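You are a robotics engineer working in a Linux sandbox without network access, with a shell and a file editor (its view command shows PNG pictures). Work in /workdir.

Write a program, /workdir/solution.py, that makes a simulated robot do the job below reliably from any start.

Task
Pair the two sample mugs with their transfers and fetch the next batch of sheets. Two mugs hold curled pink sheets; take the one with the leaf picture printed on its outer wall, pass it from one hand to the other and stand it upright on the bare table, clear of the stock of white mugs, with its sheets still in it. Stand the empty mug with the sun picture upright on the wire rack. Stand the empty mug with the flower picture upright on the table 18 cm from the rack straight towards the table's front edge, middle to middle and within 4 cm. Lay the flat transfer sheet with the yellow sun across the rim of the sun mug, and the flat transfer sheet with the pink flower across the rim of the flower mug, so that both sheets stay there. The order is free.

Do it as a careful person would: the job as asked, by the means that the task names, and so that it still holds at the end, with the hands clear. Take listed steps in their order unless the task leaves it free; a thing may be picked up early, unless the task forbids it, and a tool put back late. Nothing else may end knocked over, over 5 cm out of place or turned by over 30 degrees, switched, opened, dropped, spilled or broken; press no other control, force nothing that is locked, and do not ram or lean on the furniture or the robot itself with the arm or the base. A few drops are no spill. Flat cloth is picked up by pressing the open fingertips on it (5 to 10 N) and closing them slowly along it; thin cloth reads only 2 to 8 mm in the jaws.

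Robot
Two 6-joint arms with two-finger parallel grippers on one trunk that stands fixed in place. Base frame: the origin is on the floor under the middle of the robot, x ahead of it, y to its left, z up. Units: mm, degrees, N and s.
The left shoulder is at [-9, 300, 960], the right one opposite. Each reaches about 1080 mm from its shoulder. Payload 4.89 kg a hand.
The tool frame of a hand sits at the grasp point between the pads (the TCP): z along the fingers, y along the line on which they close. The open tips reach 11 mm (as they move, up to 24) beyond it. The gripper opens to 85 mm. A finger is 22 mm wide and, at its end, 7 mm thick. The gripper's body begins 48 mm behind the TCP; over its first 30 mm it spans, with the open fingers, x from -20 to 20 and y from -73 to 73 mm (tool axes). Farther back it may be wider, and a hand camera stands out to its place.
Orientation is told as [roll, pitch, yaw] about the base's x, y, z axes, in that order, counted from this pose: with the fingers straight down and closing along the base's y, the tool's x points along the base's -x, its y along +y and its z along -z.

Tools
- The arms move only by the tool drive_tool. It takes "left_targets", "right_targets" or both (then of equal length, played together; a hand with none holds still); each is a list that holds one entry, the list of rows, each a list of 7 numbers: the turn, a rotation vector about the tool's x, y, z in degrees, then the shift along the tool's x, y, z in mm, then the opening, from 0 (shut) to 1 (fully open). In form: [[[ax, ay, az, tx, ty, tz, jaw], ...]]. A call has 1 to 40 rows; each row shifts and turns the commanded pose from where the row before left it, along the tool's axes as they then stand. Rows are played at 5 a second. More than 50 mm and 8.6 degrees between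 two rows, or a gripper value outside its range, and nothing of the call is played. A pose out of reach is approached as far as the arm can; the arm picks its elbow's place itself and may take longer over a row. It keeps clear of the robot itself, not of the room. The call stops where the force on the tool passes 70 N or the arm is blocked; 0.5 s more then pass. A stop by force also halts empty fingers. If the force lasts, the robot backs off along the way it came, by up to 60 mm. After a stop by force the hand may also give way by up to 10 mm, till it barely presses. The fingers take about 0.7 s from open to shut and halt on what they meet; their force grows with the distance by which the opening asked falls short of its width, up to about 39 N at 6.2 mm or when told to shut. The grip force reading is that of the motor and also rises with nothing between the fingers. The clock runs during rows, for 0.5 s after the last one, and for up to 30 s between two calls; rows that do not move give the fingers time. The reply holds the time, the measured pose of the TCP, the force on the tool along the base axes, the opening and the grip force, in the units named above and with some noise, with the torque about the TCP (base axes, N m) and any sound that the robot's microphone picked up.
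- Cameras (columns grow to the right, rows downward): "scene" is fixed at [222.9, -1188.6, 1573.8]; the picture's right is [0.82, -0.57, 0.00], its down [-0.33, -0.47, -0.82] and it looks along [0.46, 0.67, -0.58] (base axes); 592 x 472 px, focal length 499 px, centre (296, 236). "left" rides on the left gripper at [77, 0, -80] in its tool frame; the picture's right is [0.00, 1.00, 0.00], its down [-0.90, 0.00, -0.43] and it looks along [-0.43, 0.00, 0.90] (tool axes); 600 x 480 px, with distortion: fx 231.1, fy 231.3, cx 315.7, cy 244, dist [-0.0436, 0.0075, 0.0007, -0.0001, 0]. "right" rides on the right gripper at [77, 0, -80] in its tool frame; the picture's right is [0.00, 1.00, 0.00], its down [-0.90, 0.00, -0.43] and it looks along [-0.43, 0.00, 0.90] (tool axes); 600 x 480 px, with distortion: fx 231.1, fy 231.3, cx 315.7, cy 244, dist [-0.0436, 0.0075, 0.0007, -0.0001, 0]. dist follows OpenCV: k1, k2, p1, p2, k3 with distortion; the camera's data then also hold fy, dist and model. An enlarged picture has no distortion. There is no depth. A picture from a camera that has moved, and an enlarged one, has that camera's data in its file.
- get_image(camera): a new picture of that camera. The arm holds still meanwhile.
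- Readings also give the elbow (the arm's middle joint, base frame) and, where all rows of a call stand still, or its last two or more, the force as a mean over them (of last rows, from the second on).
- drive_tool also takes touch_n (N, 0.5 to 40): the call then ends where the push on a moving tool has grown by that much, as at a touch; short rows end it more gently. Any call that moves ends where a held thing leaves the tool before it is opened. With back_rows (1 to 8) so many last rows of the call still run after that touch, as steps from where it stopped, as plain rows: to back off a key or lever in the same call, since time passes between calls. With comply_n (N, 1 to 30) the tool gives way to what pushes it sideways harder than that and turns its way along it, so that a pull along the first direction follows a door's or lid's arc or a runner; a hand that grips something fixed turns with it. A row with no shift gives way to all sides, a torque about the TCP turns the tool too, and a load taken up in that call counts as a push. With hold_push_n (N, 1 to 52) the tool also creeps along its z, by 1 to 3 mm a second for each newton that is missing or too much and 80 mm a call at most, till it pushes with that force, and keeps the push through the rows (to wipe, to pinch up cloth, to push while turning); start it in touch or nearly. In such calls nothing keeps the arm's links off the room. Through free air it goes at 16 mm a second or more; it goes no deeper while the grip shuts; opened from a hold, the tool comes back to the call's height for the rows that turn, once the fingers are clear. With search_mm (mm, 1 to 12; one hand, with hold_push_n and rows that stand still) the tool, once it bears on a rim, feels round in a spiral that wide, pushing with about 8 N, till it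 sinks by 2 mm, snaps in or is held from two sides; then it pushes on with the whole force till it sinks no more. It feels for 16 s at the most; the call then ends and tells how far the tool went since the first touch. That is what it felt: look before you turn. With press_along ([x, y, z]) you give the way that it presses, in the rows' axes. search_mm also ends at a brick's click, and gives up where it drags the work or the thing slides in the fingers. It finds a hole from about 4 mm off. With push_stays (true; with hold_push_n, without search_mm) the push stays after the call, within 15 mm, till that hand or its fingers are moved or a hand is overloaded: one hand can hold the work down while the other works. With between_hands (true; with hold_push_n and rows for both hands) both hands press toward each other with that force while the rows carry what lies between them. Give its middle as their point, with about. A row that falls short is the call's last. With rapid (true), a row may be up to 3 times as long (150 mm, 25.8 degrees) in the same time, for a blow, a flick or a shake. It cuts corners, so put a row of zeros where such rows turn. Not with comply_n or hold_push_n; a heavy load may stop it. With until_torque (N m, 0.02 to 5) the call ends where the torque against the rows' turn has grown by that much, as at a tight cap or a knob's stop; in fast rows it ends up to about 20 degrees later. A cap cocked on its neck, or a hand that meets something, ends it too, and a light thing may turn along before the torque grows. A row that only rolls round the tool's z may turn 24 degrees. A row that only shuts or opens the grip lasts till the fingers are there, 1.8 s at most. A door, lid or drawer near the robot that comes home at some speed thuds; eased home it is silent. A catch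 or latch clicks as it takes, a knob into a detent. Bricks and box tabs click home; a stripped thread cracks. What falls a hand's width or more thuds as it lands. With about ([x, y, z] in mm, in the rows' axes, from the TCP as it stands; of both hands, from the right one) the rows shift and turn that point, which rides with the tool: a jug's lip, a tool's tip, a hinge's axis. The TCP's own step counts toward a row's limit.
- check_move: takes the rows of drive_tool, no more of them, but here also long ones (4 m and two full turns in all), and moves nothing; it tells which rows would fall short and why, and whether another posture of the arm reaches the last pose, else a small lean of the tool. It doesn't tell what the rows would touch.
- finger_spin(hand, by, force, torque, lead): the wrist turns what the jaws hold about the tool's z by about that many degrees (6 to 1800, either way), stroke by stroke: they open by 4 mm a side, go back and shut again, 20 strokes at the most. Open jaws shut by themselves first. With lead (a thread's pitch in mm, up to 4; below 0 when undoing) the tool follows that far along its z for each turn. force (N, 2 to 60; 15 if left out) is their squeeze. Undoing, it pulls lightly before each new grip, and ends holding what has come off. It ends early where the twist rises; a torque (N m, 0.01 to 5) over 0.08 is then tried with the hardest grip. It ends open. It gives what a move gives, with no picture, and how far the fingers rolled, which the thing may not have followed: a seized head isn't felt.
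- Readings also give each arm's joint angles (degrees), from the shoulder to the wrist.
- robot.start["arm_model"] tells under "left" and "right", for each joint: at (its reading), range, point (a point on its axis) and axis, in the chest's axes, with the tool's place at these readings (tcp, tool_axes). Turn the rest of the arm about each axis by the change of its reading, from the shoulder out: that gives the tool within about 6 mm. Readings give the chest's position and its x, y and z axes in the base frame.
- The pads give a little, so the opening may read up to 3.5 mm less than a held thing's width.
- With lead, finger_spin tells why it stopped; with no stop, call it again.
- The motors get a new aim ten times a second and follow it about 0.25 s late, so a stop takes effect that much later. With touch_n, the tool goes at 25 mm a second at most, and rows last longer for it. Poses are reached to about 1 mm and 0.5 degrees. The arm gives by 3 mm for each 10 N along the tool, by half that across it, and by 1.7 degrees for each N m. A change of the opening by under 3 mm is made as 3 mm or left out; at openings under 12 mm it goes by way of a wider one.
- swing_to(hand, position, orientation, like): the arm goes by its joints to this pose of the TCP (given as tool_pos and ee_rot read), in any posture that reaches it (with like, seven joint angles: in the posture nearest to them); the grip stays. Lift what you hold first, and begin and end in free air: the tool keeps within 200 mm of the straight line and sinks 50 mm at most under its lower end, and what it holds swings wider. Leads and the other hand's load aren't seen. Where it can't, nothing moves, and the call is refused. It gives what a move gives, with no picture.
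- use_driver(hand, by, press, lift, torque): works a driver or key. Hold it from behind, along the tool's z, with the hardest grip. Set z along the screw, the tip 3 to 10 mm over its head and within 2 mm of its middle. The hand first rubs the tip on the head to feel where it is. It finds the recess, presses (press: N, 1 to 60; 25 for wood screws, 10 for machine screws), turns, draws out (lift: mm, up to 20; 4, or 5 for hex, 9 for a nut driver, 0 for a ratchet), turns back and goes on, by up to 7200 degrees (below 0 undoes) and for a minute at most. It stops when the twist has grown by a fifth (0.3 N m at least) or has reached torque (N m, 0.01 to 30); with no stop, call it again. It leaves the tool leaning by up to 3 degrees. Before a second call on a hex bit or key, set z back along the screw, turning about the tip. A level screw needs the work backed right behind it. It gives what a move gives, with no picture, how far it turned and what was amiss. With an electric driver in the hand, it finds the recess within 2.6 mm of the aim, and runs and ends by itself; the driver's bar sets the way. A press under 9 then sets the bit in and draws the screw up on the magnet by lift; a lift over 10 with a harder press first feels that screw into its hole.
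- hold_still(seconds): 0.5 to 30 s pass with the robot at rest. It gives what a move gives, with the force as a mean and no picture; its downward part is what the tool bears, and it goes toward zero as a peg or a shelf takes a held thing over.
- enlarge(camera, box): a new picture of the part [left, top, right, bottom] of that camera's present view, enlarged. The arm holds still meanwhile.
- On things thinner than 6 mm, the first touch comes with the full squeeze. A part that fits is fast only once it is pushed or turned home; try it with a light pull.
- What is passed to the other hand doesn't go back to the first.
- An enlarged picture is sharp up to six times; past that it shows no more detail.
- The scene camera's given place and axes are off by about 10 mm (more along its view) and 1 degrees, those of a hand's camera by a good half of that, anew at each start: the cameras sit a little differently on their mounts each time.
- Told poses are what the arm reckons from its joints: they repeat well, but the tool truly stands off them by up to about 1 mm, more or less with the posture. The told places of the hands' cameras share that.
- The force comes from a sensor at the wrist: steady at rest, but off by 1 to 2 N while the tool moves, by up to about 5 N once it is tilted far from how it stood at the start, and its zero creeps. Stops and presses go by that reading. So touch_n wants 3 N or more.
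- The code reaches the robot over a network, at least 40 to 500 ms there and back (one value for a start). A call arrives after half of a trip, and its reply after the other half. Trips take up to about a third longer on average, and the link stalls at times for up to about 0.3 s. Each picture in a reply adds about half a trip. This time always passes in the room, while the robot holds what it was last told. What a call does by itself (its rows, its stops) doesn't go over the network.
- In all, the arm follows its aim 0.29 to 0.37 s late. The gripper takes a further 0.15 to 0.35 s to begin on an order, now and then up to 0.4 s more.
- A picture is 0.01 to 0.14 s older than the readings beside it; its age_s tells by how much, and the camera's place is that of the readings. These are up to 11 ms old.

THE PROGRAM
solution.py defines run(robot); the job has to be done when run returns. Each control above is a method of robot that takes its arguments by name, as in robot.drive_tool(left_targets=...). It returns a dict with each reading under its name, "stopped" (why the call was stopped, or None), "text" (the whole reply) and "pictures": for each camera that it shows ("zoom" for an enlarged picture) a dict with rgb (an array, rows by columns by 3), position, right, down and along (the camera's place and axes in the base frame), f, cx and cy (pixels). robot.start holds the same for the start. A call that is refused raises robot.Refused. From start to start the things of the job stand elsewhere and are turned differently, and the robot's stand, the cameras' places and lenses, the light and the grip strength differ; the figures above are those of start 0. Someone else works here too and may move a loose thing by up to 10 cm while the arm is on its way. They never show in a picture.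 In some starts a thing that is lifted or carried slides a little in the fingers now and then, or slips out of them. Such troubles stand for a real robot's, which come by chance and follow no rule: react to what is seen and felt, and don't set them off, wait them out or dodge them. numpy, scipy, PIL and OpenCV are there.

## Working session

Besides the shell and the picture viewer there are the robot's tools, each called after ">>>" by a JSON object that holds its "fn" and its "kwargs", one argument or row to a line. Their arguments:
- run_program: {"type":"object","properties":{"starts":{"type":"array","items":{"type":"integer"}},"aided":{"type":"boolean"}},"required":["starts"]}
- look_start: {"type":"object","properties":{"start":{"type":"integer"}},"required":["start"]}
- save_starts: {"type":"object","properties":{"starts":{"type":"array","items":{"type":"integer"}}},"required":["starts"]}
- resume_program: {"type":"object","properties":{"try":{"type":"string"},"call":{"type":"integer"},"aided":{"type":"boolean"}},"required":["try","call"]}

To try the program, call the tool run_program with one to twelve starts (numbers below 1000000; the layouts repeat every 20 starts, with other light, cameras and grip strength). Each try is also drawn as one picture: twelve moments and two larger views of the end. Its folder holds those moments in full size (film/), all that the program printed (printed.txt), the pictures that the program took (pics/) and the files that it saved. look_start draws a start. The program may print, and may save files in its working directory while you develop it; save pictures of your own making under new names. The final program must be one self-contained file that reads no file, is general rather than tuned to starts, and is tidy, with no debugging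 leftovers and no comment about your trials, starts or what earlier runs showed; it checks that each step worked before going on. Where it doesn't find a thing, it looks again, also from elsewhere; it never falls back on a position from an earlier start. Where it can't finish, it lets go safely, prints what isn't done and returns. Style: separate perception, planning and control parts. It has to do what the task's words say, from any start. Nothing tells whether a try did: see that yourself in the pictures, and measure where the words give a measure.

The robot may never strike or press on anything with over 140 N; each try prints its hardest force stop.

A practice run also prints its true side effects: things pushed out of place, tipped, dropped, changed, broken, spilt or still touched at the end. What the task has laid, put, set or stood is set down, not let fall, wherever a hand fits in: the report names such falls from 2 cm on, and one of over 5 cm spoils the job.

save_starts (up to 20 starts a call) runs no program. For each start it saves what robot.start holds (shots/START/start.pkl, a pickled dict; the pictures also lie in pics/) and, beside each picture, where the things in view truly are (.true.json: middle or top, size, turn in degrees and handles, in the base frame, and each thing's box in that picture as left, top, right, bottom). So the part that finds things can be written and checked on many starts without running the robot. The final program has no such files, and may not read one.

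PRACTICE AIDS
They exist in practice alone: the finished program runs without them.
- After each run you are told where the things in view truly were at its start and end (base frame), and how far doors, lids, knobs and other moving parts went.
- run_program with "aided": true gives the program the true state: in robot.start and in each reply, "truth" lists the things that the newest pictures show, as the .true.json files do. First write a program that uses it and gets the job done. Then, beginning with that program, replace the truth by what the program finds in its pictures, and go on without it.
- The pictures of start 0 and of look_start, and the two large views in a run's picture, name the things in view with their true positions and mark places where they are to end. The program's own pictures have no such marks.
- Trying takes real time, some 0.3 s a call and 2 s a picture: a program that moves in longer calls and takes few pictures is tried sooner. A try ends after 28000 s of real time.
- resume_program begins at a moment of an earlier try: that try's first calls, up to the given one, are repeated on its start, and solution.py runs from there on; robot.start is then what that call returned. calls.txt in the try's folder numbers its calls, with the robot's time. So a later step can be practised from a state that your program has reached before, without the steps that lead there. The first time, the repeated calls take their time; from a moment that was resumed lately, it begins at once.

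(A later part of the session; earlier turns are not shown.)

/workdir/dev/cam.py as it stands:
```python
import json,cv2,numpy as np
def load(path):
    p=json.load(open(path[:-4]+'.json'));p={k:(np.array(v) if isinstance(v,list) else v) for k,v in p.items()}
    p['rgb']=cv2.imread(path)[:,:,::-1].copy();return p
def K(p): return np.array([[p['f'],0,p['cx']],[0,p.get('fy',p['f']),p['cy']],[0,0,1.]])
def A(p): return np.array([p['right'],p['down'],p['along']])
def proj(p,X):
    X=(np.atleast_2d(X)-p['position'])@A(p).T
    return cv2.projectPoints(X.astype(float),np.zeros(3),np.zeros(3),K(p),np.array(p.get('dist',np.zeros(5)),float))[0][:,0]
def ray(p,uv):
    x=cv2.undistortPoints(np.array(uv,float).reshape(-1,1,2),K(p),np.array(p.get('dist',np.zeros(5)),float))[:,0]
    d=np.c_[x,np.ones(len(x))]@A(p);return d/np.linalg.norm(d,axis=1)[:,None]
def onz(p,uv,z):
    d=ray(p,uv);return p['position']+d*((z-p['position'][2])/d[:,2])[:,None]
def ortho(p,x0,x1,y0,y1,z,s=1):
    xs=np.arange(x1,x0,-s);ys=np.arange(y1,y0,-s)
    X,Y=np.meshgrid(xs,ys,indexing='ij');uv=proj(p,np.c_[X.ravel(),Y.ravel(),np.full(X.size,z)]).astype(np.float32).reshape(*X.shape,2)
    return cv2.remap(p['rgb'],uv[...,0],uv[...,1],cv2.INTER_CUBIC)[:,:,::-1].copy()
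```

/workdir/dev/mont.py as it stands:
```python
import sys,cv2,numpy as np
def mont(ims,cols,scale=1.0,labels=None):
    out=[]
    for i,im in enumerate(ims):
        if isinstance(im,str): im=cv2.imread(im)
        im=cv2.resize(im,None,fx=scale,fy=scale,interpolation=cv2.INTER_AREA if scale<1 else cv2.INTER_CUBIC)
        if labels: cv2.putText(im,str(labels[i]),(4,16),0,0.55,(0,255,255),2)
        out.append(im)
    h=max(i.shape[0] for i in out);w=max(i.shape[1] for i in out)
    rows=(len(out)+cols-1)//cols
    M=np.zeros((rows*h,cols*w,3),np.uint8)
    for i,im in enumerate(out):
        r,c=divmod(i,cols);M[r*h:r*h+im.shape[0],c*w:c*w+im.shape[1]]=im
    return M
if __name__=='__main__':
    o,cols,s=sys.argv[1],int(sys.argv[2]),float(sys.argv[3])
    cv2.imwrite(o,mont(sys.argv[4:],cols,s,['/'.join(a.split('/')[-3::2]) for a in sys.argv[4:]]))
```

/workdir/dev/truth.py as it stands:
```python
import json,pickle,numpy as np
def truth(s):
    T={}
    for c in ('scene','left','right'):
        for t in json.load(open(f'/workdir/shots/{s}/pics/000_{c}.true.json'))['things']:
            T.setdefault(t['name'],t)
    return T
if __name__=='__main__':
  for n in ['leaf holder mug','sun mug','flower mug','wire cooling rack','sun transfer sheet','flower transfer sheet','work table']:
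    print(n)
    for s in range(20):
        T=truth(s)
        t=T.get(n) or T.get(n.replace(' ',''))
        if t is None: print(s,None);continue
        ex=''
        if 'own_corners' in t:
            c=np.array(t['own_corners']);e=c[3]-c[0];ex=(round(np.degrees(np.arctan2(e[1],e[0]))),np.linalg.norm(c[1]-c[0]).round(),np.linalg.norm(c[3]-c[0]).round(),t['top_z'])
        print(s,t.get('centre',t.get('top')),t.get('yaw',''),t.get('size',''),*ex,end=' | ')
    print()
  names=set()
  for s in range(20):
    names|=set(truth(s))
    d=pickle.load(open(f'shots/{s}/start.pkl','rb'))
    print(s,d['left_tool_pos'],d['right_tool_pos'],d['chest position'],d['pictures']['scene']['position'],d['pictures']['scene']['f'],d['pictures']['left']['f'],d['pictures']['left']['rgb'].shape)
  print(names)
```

>>> {"fn": "run_program", "kwargs": {
  "starts": [1,2,3,4,8,10]
}}

```text
start 1: the program ran to its end; ended at 337 s after 146 calls; force stops 0; side effects: none; picture: runs/010_start1/film.png
truly, at the start (base frame, mm): leaf holder mug middle [806.0, -825.0, 903.0], turned 128.0 degrees; work table top [686.0, 305.0, 760.0], turned -90.0 degrees; sun mug middle [647.0, -360.0, 808.0], turned 0.0 degrees; cooling rack top [745.0, -132.0, 780.0], turned -90.0 degrees; sun transfer sheet middle [470.0, -350.0, 760.0], its own corners [[419.0, -311.0, 760.0], [428.0, -399.0, 760.0], [521.0, -389.0, 760.0], [512.0, -301.0, 760.0]], 100% lying open; flower mug middle [837.0, -373.0, 808.0], turned 8.0 degrees; flower transfer sheet middle [460.0, -210.0, 760.0], its own corners [[420.0, -160.0, 760.0], [407.0, -247.0, 760.0], [500.0, -260.0, 760.0], [513.0, -173.0, 760.0]], 100% lying open; blank mug middle [463.0, -865.0, 808.0], turned -121.0 degrees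; blank mug middle [474.0, -781.0, 808.0], turned -138.0 degrees; blank mug middle [484.0, -696.0, 808.0], turned -49.0 degrees; tape strip middle [582.0, -776.0, 934.0], its own corners [[569.0, -753.0, 932.0], [560.0, -761.0, 932.0], [596.0, -799.0, 937.0], [604.0, -791.0, 937.0]], 100% lying open; blank mug middle [482.0, -611.0, 808.0], turned -53.0 degrees; blank mug middle [481.0, -942.0, 808.0], turned -128.0 degrees; tape strip middle [615.0, -811.0, 951.0], its own corners [[604.0, -791.0, 937.0], [596.0, -799.0, 937.0], [625.0, -831.0, 966.0], [634.0, -822.0, 966.0]], 100% lying open; blank mug middle [569.0, -858.0, 808.0], turned -30.0 degrees; wire cooling rack middle [745.0, -132.0, 770.0], turned -90.0 degrees
truly, at the end (base frame, mm): leaf holder mug middle [794.0, 165.0, 808.0], turned -59.0 degrees; work table top [686.0, 305.0, 760.0], turned -90.0 degrees; sun mug middle [761.0, -135.0, 828.0], turned 0.0 degrees; cooling rack top [745.0, -132.0, 780.0], turned -90.0 degrees; sun transfer sheet middle [742.0, -134.0, 876.0], its own corners [[681.0, -113.0, 875.0], [716.0, -193.0, 875.0], [802.0, -156.0, 875.0], [767.0, -75.0, 875.0]], 100% lying open; flower mug middle [581.0, -132.0, 808.0], turned 3.0 degrees; flower transfer sheet middle [561.0, -131.0, 856.0], its own corners [[500.0, -110.0, 855.0], [536.0, -190.0, 855.0], [622.0, -152.0, 855.0], [586.0, -72.0, 855.0]], 100% lying open; blank mug middle [510.0, -507.0, 808.0], turned 44.0 degrees; blank mug middle [592.0, -493.0, 808.0], turned 45.0 degrees; blank mug middle [675.0, -480.0, 808.0], turned 39.0 degrees; temperature dial middle [649.0, 703.0, 856.0], turned to -0.0 degrees (shut -55.0, open 55.0); wire cooling rack middle [745.0, -132.0, 770.0], turned -90.0 degrees; leaf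 transfer sheet middle [773.0, 195.0, 815.0], its own corners [[754.0, 163.0, 768.0], [806.0, 209.0, 767.0], [810.0, 205.0, 861.0], [755.0, 161.0, 862.0]], 9% lying open; leaf transfer sheet middle [778.0, 192.0, 815.0], its own corners [[754.0, 163.0, 768.0], [813.0, 202.0, 767.0], [816.0, 198.0, 861.0], [756.0, 160.0, 862.0]], 9% lying open; blank mug middle [584.0, -575.0, 808.0], turned 44.0 degrees; blank mug middle [482.0, -611.0, 808.0], turned -53.0 degrees
truly, parts that move: temperature dial turns from -55 (shut) to 55 (open) degrees: -0 at the start, -0 to -0 on the way, -0 at the end; tape roll turns from 0 (shut) to 360 (open) degrees: 3.3 at the start, 3.3 to 3.3 on the way, 3.3 at the end; brown gift box lid turns from 0 (shut) to 125 (open) degrees: -0 at the start, -0 to -0 on the way, -0 at the end
The job is done.

start 2: the program ran to its end; ended at 377 s after 146 calls; force stops 0; side effects: none; picture: runs/010_start2/film.png
truly, at the start (base frame, mm): leaf holder mug middle [806.0, -825.0, 903.0], turned 128.0 degrees; work table top [686.0, 305.0, 760.0], turned -90.0 degrees; sun mug middle [647.0, -360.0, 808.0], turned 0.0 degrees; cooling rack top [761.0, -26.0, 780.0], turned -90.0 degrees; sun transfer sheet middle [470.0, -350.0, 760.0], its own corners [[419.0, -311.0, 760.0], [428.0, -399.0, 760.0], [521.0, -389.0, 760.0], [512.0, -301.0, 760.0]], 100% lying open; flower mug middle [858.0, -351.0, 808.0], turned -18.0 degrees; flower transfer sheet middle [460.0, -210.0, 760.0], its own corners [[420.0, -160.0, 760.0], [407.0, -247.0, 760.0], [500.0, -260.0, 760.0], [513.0, -173.0, 760.0]], 100% lying open; wire cooling rack middle [761.0, -26.0, 770.0], turned -90.0 degrees; blank mug middle [474.0, -781.0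, 808.0], turned -138.0 degrees; tape strip middle [582.0, -776.0, 934.0], its own corners [[569.0, -753.0, 932.0], [560.0, -761.0, 932.0], [596.0, -799.0, 937.0], [604.0, -791.0, 937.0]], 100% lying open; blank mug middle [463.0, -865.0, 808.0], turned -121.0 degrees; blank mug middle [484.0, -696.0, 808.0], turned -49.0 degrees; tape strip middle [615.0, -811.0, 951.0], its own corners [[604.0, -791.0, 937.0], [596.0, -799.0, 937.0], [625.0, -831.0, 966.0], [634.0, -822.0, 966.0]], 100% lying open; blank mug middle [482.0, -611.0, 808.0], turned -53.0 degrees; blank mug middle [481.0, -942.0, 808.0], turned -128.0 degrees; tape strip middle [645.0, -843.0, 967.0], its own corners [[634.0, -823.0, 966.0], [625.0, -831.0, 966.0], [655.0, -863.0, 962.0], [664.0, -855.0, 962.0]], 100% lying open
truly, at the end (base frame, mm): leaf holder mug middle [801.0, 273.0, 808.0], turned -24.0 degrees; work table top [686.0, 305.0, 760.0], turned -90.0 degrees; sun mug middle [777.0, -30.0, 828.0], turned 0.0 degrees; cooling rack top [761.0, -26.0, 780.0], turned -90.0 degrees; sun transfer sheet middle [758.0, -30.0, 876.0], its own corners [[697.0, -9.0, 875.0], [733.0, -89.0, 875.0], [819.0, -50.0, 875.0], [783.0, 30.0, 875.0]], 100% lying open; flower mug middle [596.0, -33.0, 808.0], turned -19.0 degrees; flower transfer sheet middle [577.0, -26.0, 856.0], its own corners [[515.0, -11.0, 854.0], [557.0, -88.0, 855.0], [640.0, -42.0, 855.0], [597.0, 35.0, 855.0]], 100% lying open; blank mug middle [510.0, -507.0, 808.0], turned 44.0 degrees; blank mug middle [592.0, -493.0, 808.0], turned 45.0 degrees; leaf transfer sheet middle [766.0, 285.0, 815.0], its own corners [[770.0, 248.0, 767.0], [786.0, 316.0, 767.0], [790.0, 315.0, 861.0], [773.0, 247.0, 861.0]], 9% lying open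; leaf transfer sheet middle [770.0, 285.0, 815.0], its own corners [[770.0, 248.0, 768.0], [790.0, 315.0, 767.0], [798.0, 313.0, 861.0], [775.0, 246.0, 862.0]], 12% lying open; hills transfer sheet middle [775.0, 283.0, 815.0], its own corners [[773.0, 247.0, 767.0], [790.0, 315.0, 767.0], [802.0, 311.0, 860.0], [785.0, 244.0, 860.0]], 16% lying open; blank mug middle [675.0, -480.0, 808.0], turned 39.0 degrees; blank mug middle [584.0, -575.0, 808.0], turned 44.0 degrees; blank mug middle [482.0, -611.0, 808.0], turned -53.0 degrees; blank mug middle [733.0, -502.0, 808.0], turned -131.0 degrees
truly, parts that move: tape roll turns from 0 (shut) to 360 (open) degrees: 3.3 at the start, 3.3 to 3.3 on the way, 3.3 at the end; brown gift box lid turns from 0 (shut) to 125 (open) degrees: -0 at the start, -0 to -0 on the way, -0 at the end
The job is done.

start 3: the program ran to its end; ended at 361 s after 144 calls; force stops 0; side effects: none; picture: runs/010_start3/film.png
truly, at the start (base frame, mm): leaf holder mug middle [806.0, -825.0, 903.0], turned 128.0 degrees; work table top [686.0, 305.0, 760.0], turned -90.0 degrees; sun mug middle [647.0, -360.0, 808.0], turned 0.0 degrees; cooling rack top [758.0, 30.0, 780.0], turned -90.0 degrees; sun transfer sheet middle [470.0, -350.0, 760.0], its own corners [[419.0, -311.0, 760.0], [428.0, -399.0, 760.0], [521.0, -389.0, 760.0], [512.0, -301.0, 760.0]], 100% lying open; flower mug middle [829.0, -341.0, 808.0], turned 13.0 degrees; flower transfer sheet middle [460.0, -210.0, 760.0], its own corners [[420.0, -160.0, 760.0], [407.0, -247.0, 760.0], [500.0, -260.0, 760.0], [513.0, -173.0, 760.0]], 100% lying open; blank mug middle [648.0, -650.0, 903.0], turned -45.0 degrees; blank mug middle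 [592.0, -493.0, 808.0], turned 45.0 degrees; blank mug middle [675.0, -480.0, 808.0], turned 39.0 degrees; blank mug middle [510.0, -507.0, 808.0], turned 44.0 degrees; blank mug middle [727.0, -667.0, 903.0], turned -60.0 degrees; blank mug middle [803.0, -574.0, 903.0], turned -60.0 degrees; blank mug middle [584.0, -575.0, 808.0], turned 44.0 degrees; blank mug middle [643.0, -586.0, 808.0], turned -128.0 degrees; blank mug middle [624.0, -707.0, 903.0], turned 123.0 degrees
truly, at the end (base frame, mm): leaf holder mug middle [797.0, 327.0, 808.0], turned -47.0 degrees; work table top [686.0, 305.0, 760.0], turned -90.0 degrees; sun mug middle [775.0, 28.0, 828.0], turned 0.0 degrees; cooling rack top [758.0, 30.0, 780.0], turned -90.0 degrees; sun transfer sheet middle [756.0, 29.0, 876.0], its own corners [[696.0, 53.0, 875.0], [729.0, -29.0, 875.0], [816.0, 5.0, 875.0], [784.0, 87.0, 875.0]], 100% lying open; flower mug middle [596.0, 32.0, 808.0], turned 5.0 degrees; flower transfer sheet middle [576.0, 31.0, 856.0], its own corners [[512.0, 40.0, 854.0], [563.0, -32.0, 855.0], [640.0, 22.0, 855.0], [589.0, 94.0, 855.0]], 100% lying open; leaf transfer sheet middle [770.0, 351.0, 815.0], its own corners [[759.0, 316.0, 768.0], [800.0, 372.0, 767.0], [803.0, 370.0, 861.0], [760.0, 314.0, 862.0]], 8% lying open; blank mug middle [510.0, -507.0, 808.0], turned 44.0 degrees; leaf transfer sheet middle [775.0, 349.0, 815.0], its own corners [[759.0, 315.0, 768.0], [808.0, 367.0, 767.0], [811.0, 365.0, 861.0], [761.0, 314.0, 862.0]], 7% lying open; blank mug middle [592.0, -493.0, 808.0], turned 45.0 degrees; hills transfer sheet middle [779.0, 344.0, 815.0], its own corners [[769.0, 308.0, 767.0], [809.0, 366.0, 767.0], [811.0, 364.0, 861.0], [770.0, 307.0, 861.0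]], 8% lying open; blank mug middle [675.0, -480.0, 808.0], turned 39.0 degrees; blank mug middle [584.0, -575.0, 808.0], turned 44.0 degrees; blank mug middle [482.0, -611.0, 808.0], turned -53.0 degrees; blank mug middle [733.0, -502.0, 808.0], turned -131.0 degrees
truly, parts that move: tape roll turns from 0 (shut) to 360 (open) degrees: 3.3 at the start, 3.3 to 3.3 on the way, 3.3 at the end; brown gift box lid turns from 0 (shut) to 125 (open) degrees: -0 at the start, -0 to -0 on the way, -0 at the end
The job is done.

start 4: the program ran to its end; ended at 335 s after 146 calls; force stops 0; side effects: none; picture: runs/010_start4/film.png
truly, at the start (base frame, mm): leaf holder mug middle [806.0, -825.0, 903.0], turned 128.0 degrees; work table top [686.0, 305.0, 760.0], turned -90.0 degrees; sun mug middle [647.0, -360.0, 808.0], turned 0.0 degrees; cooling rack top [768.0, -166.0, 780.0], turned -90.0 degrees; sun transfer sheet middle [470.0, -350.0, 760.0], its own corners [[419.0, -311.0, 760.0], [428.0, -399.0, 760.0], [521.0, -389.0, 760.0], [512.0, -301.0, 760.0]], 100% lying open; flower mug middle [847.0, -360.0, 808.0], turned 0.0 degrees; flower transfer sheet middle [460.0, -210.0, 760.0], its own corners [[420.0, -160.0, 760.0], [407.0, -247.0, 760.0], [500.0, -260.0, 760.0], [513.0, -173.0, 760.0]], 100% lying open; blank mug middle [463.0, -865.0, 808.0], turned -121.0 degrees; blank mug middle [474.0, -781.0, 808.0], turned -138.0 degrees; blank mug middle [484.0, -696.0, 808.0], turned -49.0 degrees; blank mug middle [482.0, -611.0, 808.0], turned -53.0 degrees; tape strip middle [582.0, -776.0, 934.0], its own corners [[569.0, -753.0, 932.0], [560.0, -761.0, 932.0], [596.0, -799.0, 937.0], [604.0, -791.0, 937.0]], 100%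 lying open; blank mug middle [481.0, -942.0, 808.0], turned -128.0 degrees; wire cooling rack middle [768.0, -166.0, 770.0], turned -90.0 degrees; tape strip middle [615.0, -811.0, 951.0], its own corners [[604.0, -791.0, 937.0], [596.0, -799.0, 937.0], [625.0, -831.0, 966.0], [634.0, -822.0, 966.0]], 100% lying open; blank mug middle [569.0, -858.0, 808.0], turned -30.0 degrees
truly, at the end (base frame, mm): leaf holder mug middle [811.0, 125.0, 808.0], turned -66.0 degrees; work table top [686.0, 305.0, 760.0], turned -90.0 degrees; sun mug middle [785.0, -168.0, 828.0], turned -1.0 degrees; cooling rack top [768.0, -166.0, 780.0], turned -90.0 degrees; sun transfer sheet middle [764.0, -168.0, 876.0], its own corners [[703.0, -147.0, 875.0], [740.0, -227.0, 875.0], [826.0, -188.0, 875.0], [789.0, -108.0, 875.0]], 100% lying open; flower mug middle [606.0, -167.0, 808.0], turned 0.0 degrees; flower transfer sheet middle [586.0, -165.0, 856.0], its own corners [[525.0, -143.0, 855.0], [560.0, -224.0, 855.0], [646.0, -187.0, 855.0], [611.0, -106.0, 855.0]], 100% lying open; blank mug middle [510.0, -507.0, 808.0], turned 44.0 degrees; blank mug middle [592.0, -493.0, 808.0], turned 45.0 degrees; blank mug middle [675.0, -480.0, 808.0], turned 39.0 degrees; temperature dial middle [649.0, 703.0, 856.0], turned to -0.0 degrees (shut -55.0, open 55.0); wire cooling rack middle [768.0, -166.0, 770.0], turned -90.0 degrees; blank mug middle [584.0, -575.0, 808.0], turned 44.0 degrees; blank mug middle [482.0, -611.0, 808.0], turned -53.0 degrees; blank mug middle [733.0, -502.0, 808.0], turned -131.0 degrees; blank mug middle [643.0, -586.0, 808.0], turned -128.0 degrees
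truly, parts that move: temperature dial turns from -55 (shut) to 55 (open) degrees: -0 at the start, -0 to -0 on the way, -0 at the end; tape roll turns from 0 (shut) to 360 (open) degrees: 3.3 at the start, 3.3 to 3.3 on the way, 3.3 at the end; brown gift box lid turns from 0 (shut) to 125 (open) degrees: -0 at the start, -0 to -0 on the way, -0 at the end
The job is done.

start 8: the program ran to its end; ended at 416 s after 162 calls; force stops 0; side effects: none; picture: runs/010_start8/film.png
truly, at the start (base frame, mm): leaf holder mug middle [756.0, -775.0, 903.0], turned 128.0 degrees; work table top [636.0, 355.0, 760.0], turned -90.0 degrees; sun mug middle [572.0, -282.0, 808.0], turned 85.0 degrees; cooling rack top [680.0, -75.0, 780.0], turned -90.0 degrees; sun transfer sheet middle [420.0, -300.0, 760.0], its own corners [[369.0, -261.0, 760.0], [378.0, -349.0, 760.0], [471.0, -339.0, 760.0], [462.0, -251.0, 760.0]], 100% lying open; flower mug middle [797.0, -310.0, 808.0], turned 0.0 degrees; flower transfer sheet middle [410.0, -160.0, 760.0], its own corners [[370.0, -110.0, 760.0], [357.0, -197.0, 760.0], [450.0, -210.0, 760.0], [463.0, -123.0, 760.0]], 100% lying open; blank mug middle [413.0, -815.0, 808.0], turned -121.0 degrees; blank mug middle [424.0, -731.0, 808.0], turned -138.0 degrees; tape strip middle [533.0, -726.0, 934.0], its own corners [[519.0, -703.0, 932.0], [510.0, -711.0, 932.0], [546.0, -749.0, 937.0], [554.0, -741.0, 937.0]], 100% lying open; blank mug middle [434.0, -646.0, 808.0], turned -49.0 degrees; blank mug middle [431.0, -892.0, 808.0], turned -128.0 degrees; wire cooling rack middle [680.0, -75.0, 770.0], turned -90.0 degrees; tape strip middle [565.0, -761.0, 951.0], its own corners [[555.0, -741.0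, 937.0], [546.0, -749.0, 937.0], [575.0, -780.0, 966.0], [584.0, -772.0, 966.0]], 100% lying open; blank mug middle [432.0, -561.0, 808.0], turned -53.0 degrees; blank mug middle [519.0, -807.0, 808.0], turned -30.0 degrees
truly, at the end (base frame, mm): leaf holder mug middle [726.0, 227.0, 808.0], turned -55.0 degrees; sun mug middle [698.0, -74.0, 828.0], turned 5.0 degrees; cooling rack top [680.0, -75.0, 780.0], turned -90.0 degrees; sun transfer sheet middle [678.0, -73.0, 876.0], its own corners [[617.0, -52.0, 875.0], [653.0, -133.0, 875.0], [739.0, -94.0, 875.0], [703.0, -14.0, 875.0]], 100% lying open; flower mug middle [518.0, -76.0, 808.0], turned -2.0 degrees; flower transfer sheet middle [499.0, -74.0, 856.0], its own corners [[438.0, -53.0, 854.0], [474.0, -133.0, 855.0], [560.0, -95.0, 855.0], [524.0, -14.0, 855.0]], 100% lying open; blank mug middle [542.0, -443.0, 808.0], turned 45.0 degrees; blank mug middle [460.0, -457.0, 808.0], turned 44.0 degrees; blank mug middle [625.0, -429.0, 808.0], turned 39.0 degrees; leaf transfer sheet middle [702.0, 255.0, 815.0], its own corners [[686.0, 221.0, 767.0], [735.0, 271.0, 767.0], [737.0, 269.0, 861.0], [687.0, 220.0, 861.0]], 7% lying open; leaf transfer sheet middle [706.0, 253.0, 815.0], its own corners [[686.0, 221.0, 768.0], [742.0, 265.0, 767.0], [744.0, 263.0, 861.0], [687.0, 220.0, 862.0]], 8% lying open; hills transfer sheet middle [709.0, 247.0, 815.0], its own corners [[694.0, 214.0, 767.0], [742.0, 265.0, 767.0], [745.0, 262.0, 861.0], [696.0, 211.0, 861.0]], 9% lying open; blank mug middle [534.0, -525.0, 808.0], turned 44.0 degrees; blank mug middle [683.0, -452.0, 808.0], turned -131.0 degrees; wire cooling rack middle [680.0, -75.0, 770.0], turned -90.0 degrees; blank mug middle [593.0,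 -536.0, 808.0], turned -128.0 degrees
truly, parts that move: temperature dial turns from -55 (shut) to 55 (open) degrees: -0 at the start, -0 to -0 on the way, -0 at the end; brown gift box lid turns from 0 (shut) to 125 (open) degrees: -0 at the start, -0 to -0 on the way, -0 at the end; tape roll turns from 0 (shut) to 360 (open) degrees: 3.3 at the start, 3.3 to 3.3 on the way, 3.3 at the end
The job is done.

start 10: the program ran to its end; ended at 315 s after 144 calls; force stops 0; side effects: none; picture: runs/010_start10/film.png
truly, at the start (base frame, mm): leaf holder mug middle [856.0, -875.0, 903.0], turned 128.0 degrees; work table top [736.0, 255.0, 760.0], turned -90.0 degrees; sun mug middle [679.0, -395.0, 808.0], turned -172.0 degrees; cooling rack top [792.0, -68.0, 780.0], turned -90.0 degrees; sun transfer sheet middle [520.0, -400.0, 760.0], its own corners [[469.0, -361.0, 760.0], [478.0, -449.0, 760.0], [571.0, -439.0, 760.0], [562.0, -351.0, 760.0]], 100% lying open; flower mug middle [897.0, -410.0, 808.0], turned 0.0 degrees; flower transfer sheet middle [510.0, -260.0, 760.0], its own corners [[470.0, -210.0, 760.0], [457.0, -297.0, 760.0], [550.0, -310.0, 760.0], [563.0, -223.0, 760.0]], 100% lying open; wire cooling rack middle [792.0, -68.0, 770.0], turned -90.0 degrees; blank mug middle [534.0, -746.0, 808.0], turned -49.0 degrees; blank mug middle [524.0, -831.0, 808.0], turned -138.0 degrees; blank mug middle [513.0, -915.0, 808.0], turned -121.0 degrees; blank mug middle [532.0, -661.0, 808.0], turned -53.0 degrees; tape strip middle [632.0, -826.0, 934.0], its own corners [[619.0, -803.0, 932.0], [610.0, -811.0, 932.0], [645.0, -849.0, 937.0], [654.0, -841.0, 937.0]], 100% lying open
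truly, at the end (base frame, mm): leaf holder mug middle [843.0, 226.0, 808.0], turned -59.0 degrees; work table top [736.0, 255.0, 760.0], turned -90.0 degrees; sun mug middle [781.0, -83.0, 828.0], turned -127.0 degrees; cooling rack top [792.0, -68.0, 780.0], turned -90.0 degrees; sun transfer sheet middle [788.0, -68.0, 876.0], its own corners [[728.0, -47.0, 874.0], [764.0, -127.0, 875.0], [849.0, -89.0, 875.0], [813.0, -8.0, 875.0]], 100% lying open; flower mug middle [628.0, -68.0, 808.0], turned -1.0 degrees; flower transfer sheet middle [608.0, -67.0, 856.0], its own corners [[545.0, -53.0, 854.0], [589.0, -129.0, 855.0], [671.0, -82.0, 855.0], [627.0, -6.0, 855.0]], 100% lying open; blank mug middle [560.0, -557.0, 808.0], turned 44.0 degrees; blank mug middle [642.0, -543.0, 808.0], turned 45.0 degrees; leaf transfer sheet middle [821.0, 255.0, 814.0], its own corners [[803.0, 222.0, 767.0], [855.0, 269.0, 767.0], [857.0, 267.0, 861.0], [804.0, 221.0, 861.0]], 8% lying open; leaf transfer sheet middle [826.0, 252.0, 814.0], its own corners [[803.0, 222.0, 767.0], [862.0, 262.0, 767.0], [863.0, 260.0, 861.0], [805.0, 220.0, 861.0]], 7% lying open; hills transfer sheet middle [828.0, 246.0, 814.0], its own corners [[811.0, 213.0, 767.0], [862.0, 262.0, 767.0], [864.0, 260.0, 861.0], [812.0, 212.0, 861.0]], 7% lying open; blank mug middle [725.0, -530.0, 808.0], turned 39.0 degrees; mug press middle [765.0, 727.0, 827.0], turned -90.0 degrees; wire cooling rack middle [792.0, -68.0, 770.0], turned -90.0 degrees; blank mug middle [532.0, -661.0, 808.0], turned -53.0 degrees
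truly, parts that move: tape roll turns from 0 (shut) to 360 (open) degrees: 3.3 at the start, 3.3 to 3.3 on the way, 3.3 at the end; brown gift box lid turns from 0 (shut) to 125 (open) degrees: -0 at the start, -0 to -0 on the way, -0 at the end
The job is done.
```

```bash
cd /workdir; ls runs; for s in 009_start0 010_start1 010_start2 010_start3 010_start4 010_start8 010_start10; do echo == $s; ls runs/$s/pics | wc -l; grep -E "find_printed|calibrate|holds_sheets" runs/$s/log.txt | cut -c1-200; grep -A1 "find_printed ('leaf', Mug" runs/$s/log.txt | grep handle | head -1; done
```

```text
002_start0
003_start13
004_start13
005_start13
006_start10
007_start10
008_start19
009_start0
010_start1
010_start10
010_start2
010_start3
010_start4
010_start8
== 009_start0
84
# calibrate (759.6, [1.54, 3.43, 11.4, 0.48, -0.28, 0.74])
# find_printed ('sun', Mug(rim=array([ 628. , -410. ,  855.1]), strength=0.8120282888412476, handle=None), {'sun': 319, 'flower': 0, 'leaf': 0})
# find_printed ('flower', Mug(rim=array([ 840. , -390. ,  855.1]), strength=0.7841548919677734, handle=None), {'sun': 142, 'flower': 1003, 'leaf': 0})
# find_printed ('leaf', None, None)
# find_printed ('leaf', Mug(rim=array([ 816. , -888. ,  950.6]), strength=0.5960231423377991, handle=None), {'sun': 0, 'flower': 0, 'leaf': 193})
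# holds_sheets True
# find_printed ('sun', Mug(rim=array([ 656. , -498. ,  950.6]), strength=0.25882503390312195, handle=None), {'sun': 315, 'flower': 0, 'leaf': 0})
# find_printed ('flower', None, None)
# find_printed ('leaf', Mug(rim=array([784. , 136. , 855.1]), strength=0.7443925142288208, handle=None), {'sun': 0, 'flower': 0, 'leaf': 441})
# find_printed ('leaf', Mug(rim=array([ 816. , -888. ,  950.6]), strength=0.5960231423377991, handle=None), {'sun': 0, 'flower': 0, 'leaf': 193})
== 010_start1
84
# calibrate (760.5, [-4.14, -0.69, 13.64, 0.05, 0.32, -0.2])
# find_printed ('sun', Mug(rim=array([ 630., -360.,  856.]), strength=0.7491544485092163, handle=None), {'sun': 306, 'flower': 0, 'leaf': 0})
# find_printed ('flower', Mug(rim=array([ 818., -374.,  856.]), strength=0.7794445157051086, handle=None), {'sun': 105, 'flower': 747, 'leaf': 0})
# find_printed ('leaf', None, None)
# find_printed ('leaf', Mug(rim=array([ 816. , -840. ,  951.5]), strength=0.6566858887672424, handle=None), {'sun': 0, 'flower': 0, 'leaf': 319})
# holds_sheets True
# find_printed ('sun', None, None)
# find_printed ('flower', None, None)
# find_printed ('leaf', Mug(rim=array([784., 178., 856.]), strength=0.6479313969612122, handle=None), {'sun': 84, 'flower': 0, 'leaf': 126})
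# find_printed ('leaf', Mug(rim=array([ 816. , -840. ,  951.5]), strength=0.6566858887672424, handle=None), {'sun': 0, 'flower': 0, 'leaf': 319})
== 010_start2
82
# calibrate (760.3, [7.34, -3.07, -1.14, 0.49, 0.72, -0.04])
# find_printed ('sun', Mug(rim=array([ 630. , -360. ,  855.8]), strength=0.774840235710144, handle=None), {'sun': 306, 'flower': 0, 'leaf': 0})
# find_printed ('flower', Mug(rim=array([ 840. , -344. ,  855.8]), strength=0.8094943165779114, handle=None), {'sun': 147, 'flower': 1008, 'leaf': 0})
# find_printed ('leaf', None, None)
# find_printed ('leaf', Mug(rim=array([ 816. , -840. ,  951.3]), strength=0.6808531284332275, handle=None), {'sun': 0, 'flower': 0, 'leaf': 252})
# holds_sheets True
# find_printed ('sun', None, None)
# find_printed ('flower', None, None)
# find_printed ('leaf', Mug(rim=array([784. , 278. , 855.8]), strength=0.7230160236358643, handle=None), {'sun': 0, 'flower': 0, 'leaf': 420})
# find_printed ('leaf', Mug(rim=array([ 816. , -840. ,  951.3]), strength=0.6808531284332275, handle=None), {'sun': 0, 'flower': 0, 'leaf': 252})
== 010_start3
82
# calibrate (760.1, [-1.52, -0.26, 8.38, -0.38, -0.08, -0.49])
# find_printed ('sun', Mug(rim=array([ 630. , -360. ,  855.6]), strength=0.7427306175231934, handle=None), {'sun': 306, 'flower': 0, 'leaf': 0})
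# find_printed ('flower', Mug(rim=array([ 810. , -344. ,  855.6]), strength=0.7794467210769653, handle=None), {'sun': 117, 'flower': 730, 'leaf': 0})
# find_printed ('leaf', None, None)
# find_printed ('leaf', Mug(rim=array([ 816. , -840. ,  951.1]), strength=0.6716987490653992, handle=None), {'sun': 0, 'flower': 0, 'leaf': 189})
# holds_sheets True
# find_printed ('sun', None, None)
# find_printed ('flower', None, None)
# find_printed ('leaf', Mug(rim=array([782. , 336. , 855.6]), strength=0.5667127966880798, handle=None), {'sun': 0, 'flower': 0, 'leaf': 142})
# find_printed ('leaf', Mug(rim=array([ 816. , -840. ,  951.1]), strength=0.6716987490653992, handle=None), {'sun': 0, 'flower': 0, 'leaf': 189})
== 010_start4
84
# calibrate (760.1, [0.93, 5.23, 13.23, -0.14, -0.93, 0.6])
# find_printed ('sun', Mug(rim=array([ 630. , -360. ,  855.6]), strength=0.7784382104873657, handle=None), {'sun': 323, 'flower': 4, 'leaf': 0})
# find_printed ('flower', Mug(rim=array([ 828. , -360. ,  855.6]), strength=0.8174840211868286, handle=None), {'sun': 151, 'flower': 919, 'leaf': 0})
# find_printed ('leaf', None, None)
# find_printed ('leaf', Mug(rim=array([ 816. , -840. ,  951.1]), strength=0.6310673952102661, handle=None), {'sun': 0, 'flower': 0, 'leaf': 168})
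# holds_sheets True
# find_printed ('sun', None, None)
# find_printed ('flower', None, None)
# find_printed ('leaf', Mug(rim=array([804. , 140. , 855.6]), strength=0.7205349802970886, handle=None), {'sun': 71, 'flower': 0, 'leaf': 155})
# find_printed ('leaf', Mug(rim=array([ 816. , -840. ,  951.1]), strength=0.6310673952102661, handle=None), {'sun': 0, 'flower': 0, 'leaf': 168})
== 010_start8
100
# calibrate (759.5, [-0.31, 0.64, 0.95, 0.34, -0.39, -0.09])
# find_printed ('sun', None, None)
# find_printed ('flower', Mug(rim=array([ 778., -310.,  855.]), strength=0.8189166784286499, handle=None), {'sun': 142, 'flower': 953, 'leaf': 0})
# find_printed ('leaf', None, None)
# find_printed ('sun', Mug(rim=array([ 570., -298.,  855.]), strength=0.7744281888008118, handle=None), {'sun': 357, 'flower': 0, 'leaf': 0})
# find_printed ('flower', Mug(rim=array([ 778., -310.,  855.]), strength=0.807671844959259, handle=None), {'sun': 142, 'flower': 953, 'leaf': 0})
# find_printed ('leaf', None, None)
# find_printed ('leaf', None, None)
# find_printed ('leaf', Mug(rim=array([ 766. , -790. ,  950.5]), strength=0.6482833623886108, handle=None), {'sun': 0, 'flower': 0, 'leaf': 394})
# holds_sheets True
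# find_printed ('sun', None, None)
# find_printed ('flower', None, None)
# find_printed ('leaf', None, None)
# find_printed ('leaf', Mug(rim=array([ 766. , -790. ,  950.5]), strength=0.6482833623886108, handle=None), {'sun': 0, 'flower': 0, 'leaf': 394})
== 010_start10
82
# calibrate (760.0, [-3.22, -4.9, 3.21, 0.13, -0.46, 0.52])
# find_printed ('sun', Mug(rim=array([ 696. , -390. ,  855.5]), strength=0.7768741846084595, handle=None), {'sun': 478, 'flower': 0, 'leaf': 0})
# find_printed ('flower', Mug(rim=array([ 878. , -408. ,  855.5]), strength=0.7789506316184998, handle=None), {'sun': 138, 'flower': 861, 'leaf': 0})
# find_printed ('leaf', None, None)
# find_printed ('leaf', Mug(rim=array([ 868., -888.,  951.]), strength=0.5675328373908997, handle=None), {'sun': 0, 'flower': 0, 'leaf': 193})
# holds_sheets True
# find_printed ('sun', None, None)
# find_printed ('flower', None, None)
# find_printed ('leaf', Mug(rim=array([832. , 240. , 855.5]), strength=0.6592726707458496, handle=None), {'sun': 21, 'flower': 0, 'leaf': 252})
# find_printed ('leaf', Mug(rim=array([ 868., -888.,  951.]), strength=0.5675328373908997, handle=None), {'sun': 0, 'flower': 0, 'leaf': 193})
```

```bash
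cd /workdir && cat > dev/keep.sh <<'EOF'
# keep.sh: copy all runs' pictures and logs to data/
for d in /workdir/runs/0*; do n=$(basename $d); case $n in 00[2-8]*) continue;; esac
 if [ ! -d /workdir/data/$n ] && [ -d $d/pics ]; then mkdir -p /workdir/data/$n; cp -r $d/pics $d/log.txt $d/calls.txt $d/printed.txt /workdir/data/$n/ 2>/dev/null; fi; done
EOF
bash dev/keep.sh; du -sh data; df -h /workdir | tail -1; cat dev/tl.py; nproc
```

```text
137M	data
/dev/vda        252G  1.8G   80G   3% /
import sys,glob,time,json,os
sys.path.insert(0,'/workdir/dev')
from cam import load
from mont import mont
from truth import truth
exec(open('/workdir/dev/p0_geom.py').read()+open('/workdir/dev/p1_vision.py').read())
np.set_printoptions(precision=1,suppress=True,linewidth=200)
def views_of(d,m,cam='right'): return [View(load(f),m) for f in sorted(glob.glob(f'{d}/*_{cam}.png')) if '000_' not in f]
def tm(T,n): t=T[n];return np.array(t['centre'])-17*towards(t['yaw'])+[0,0,47.5]
2
```

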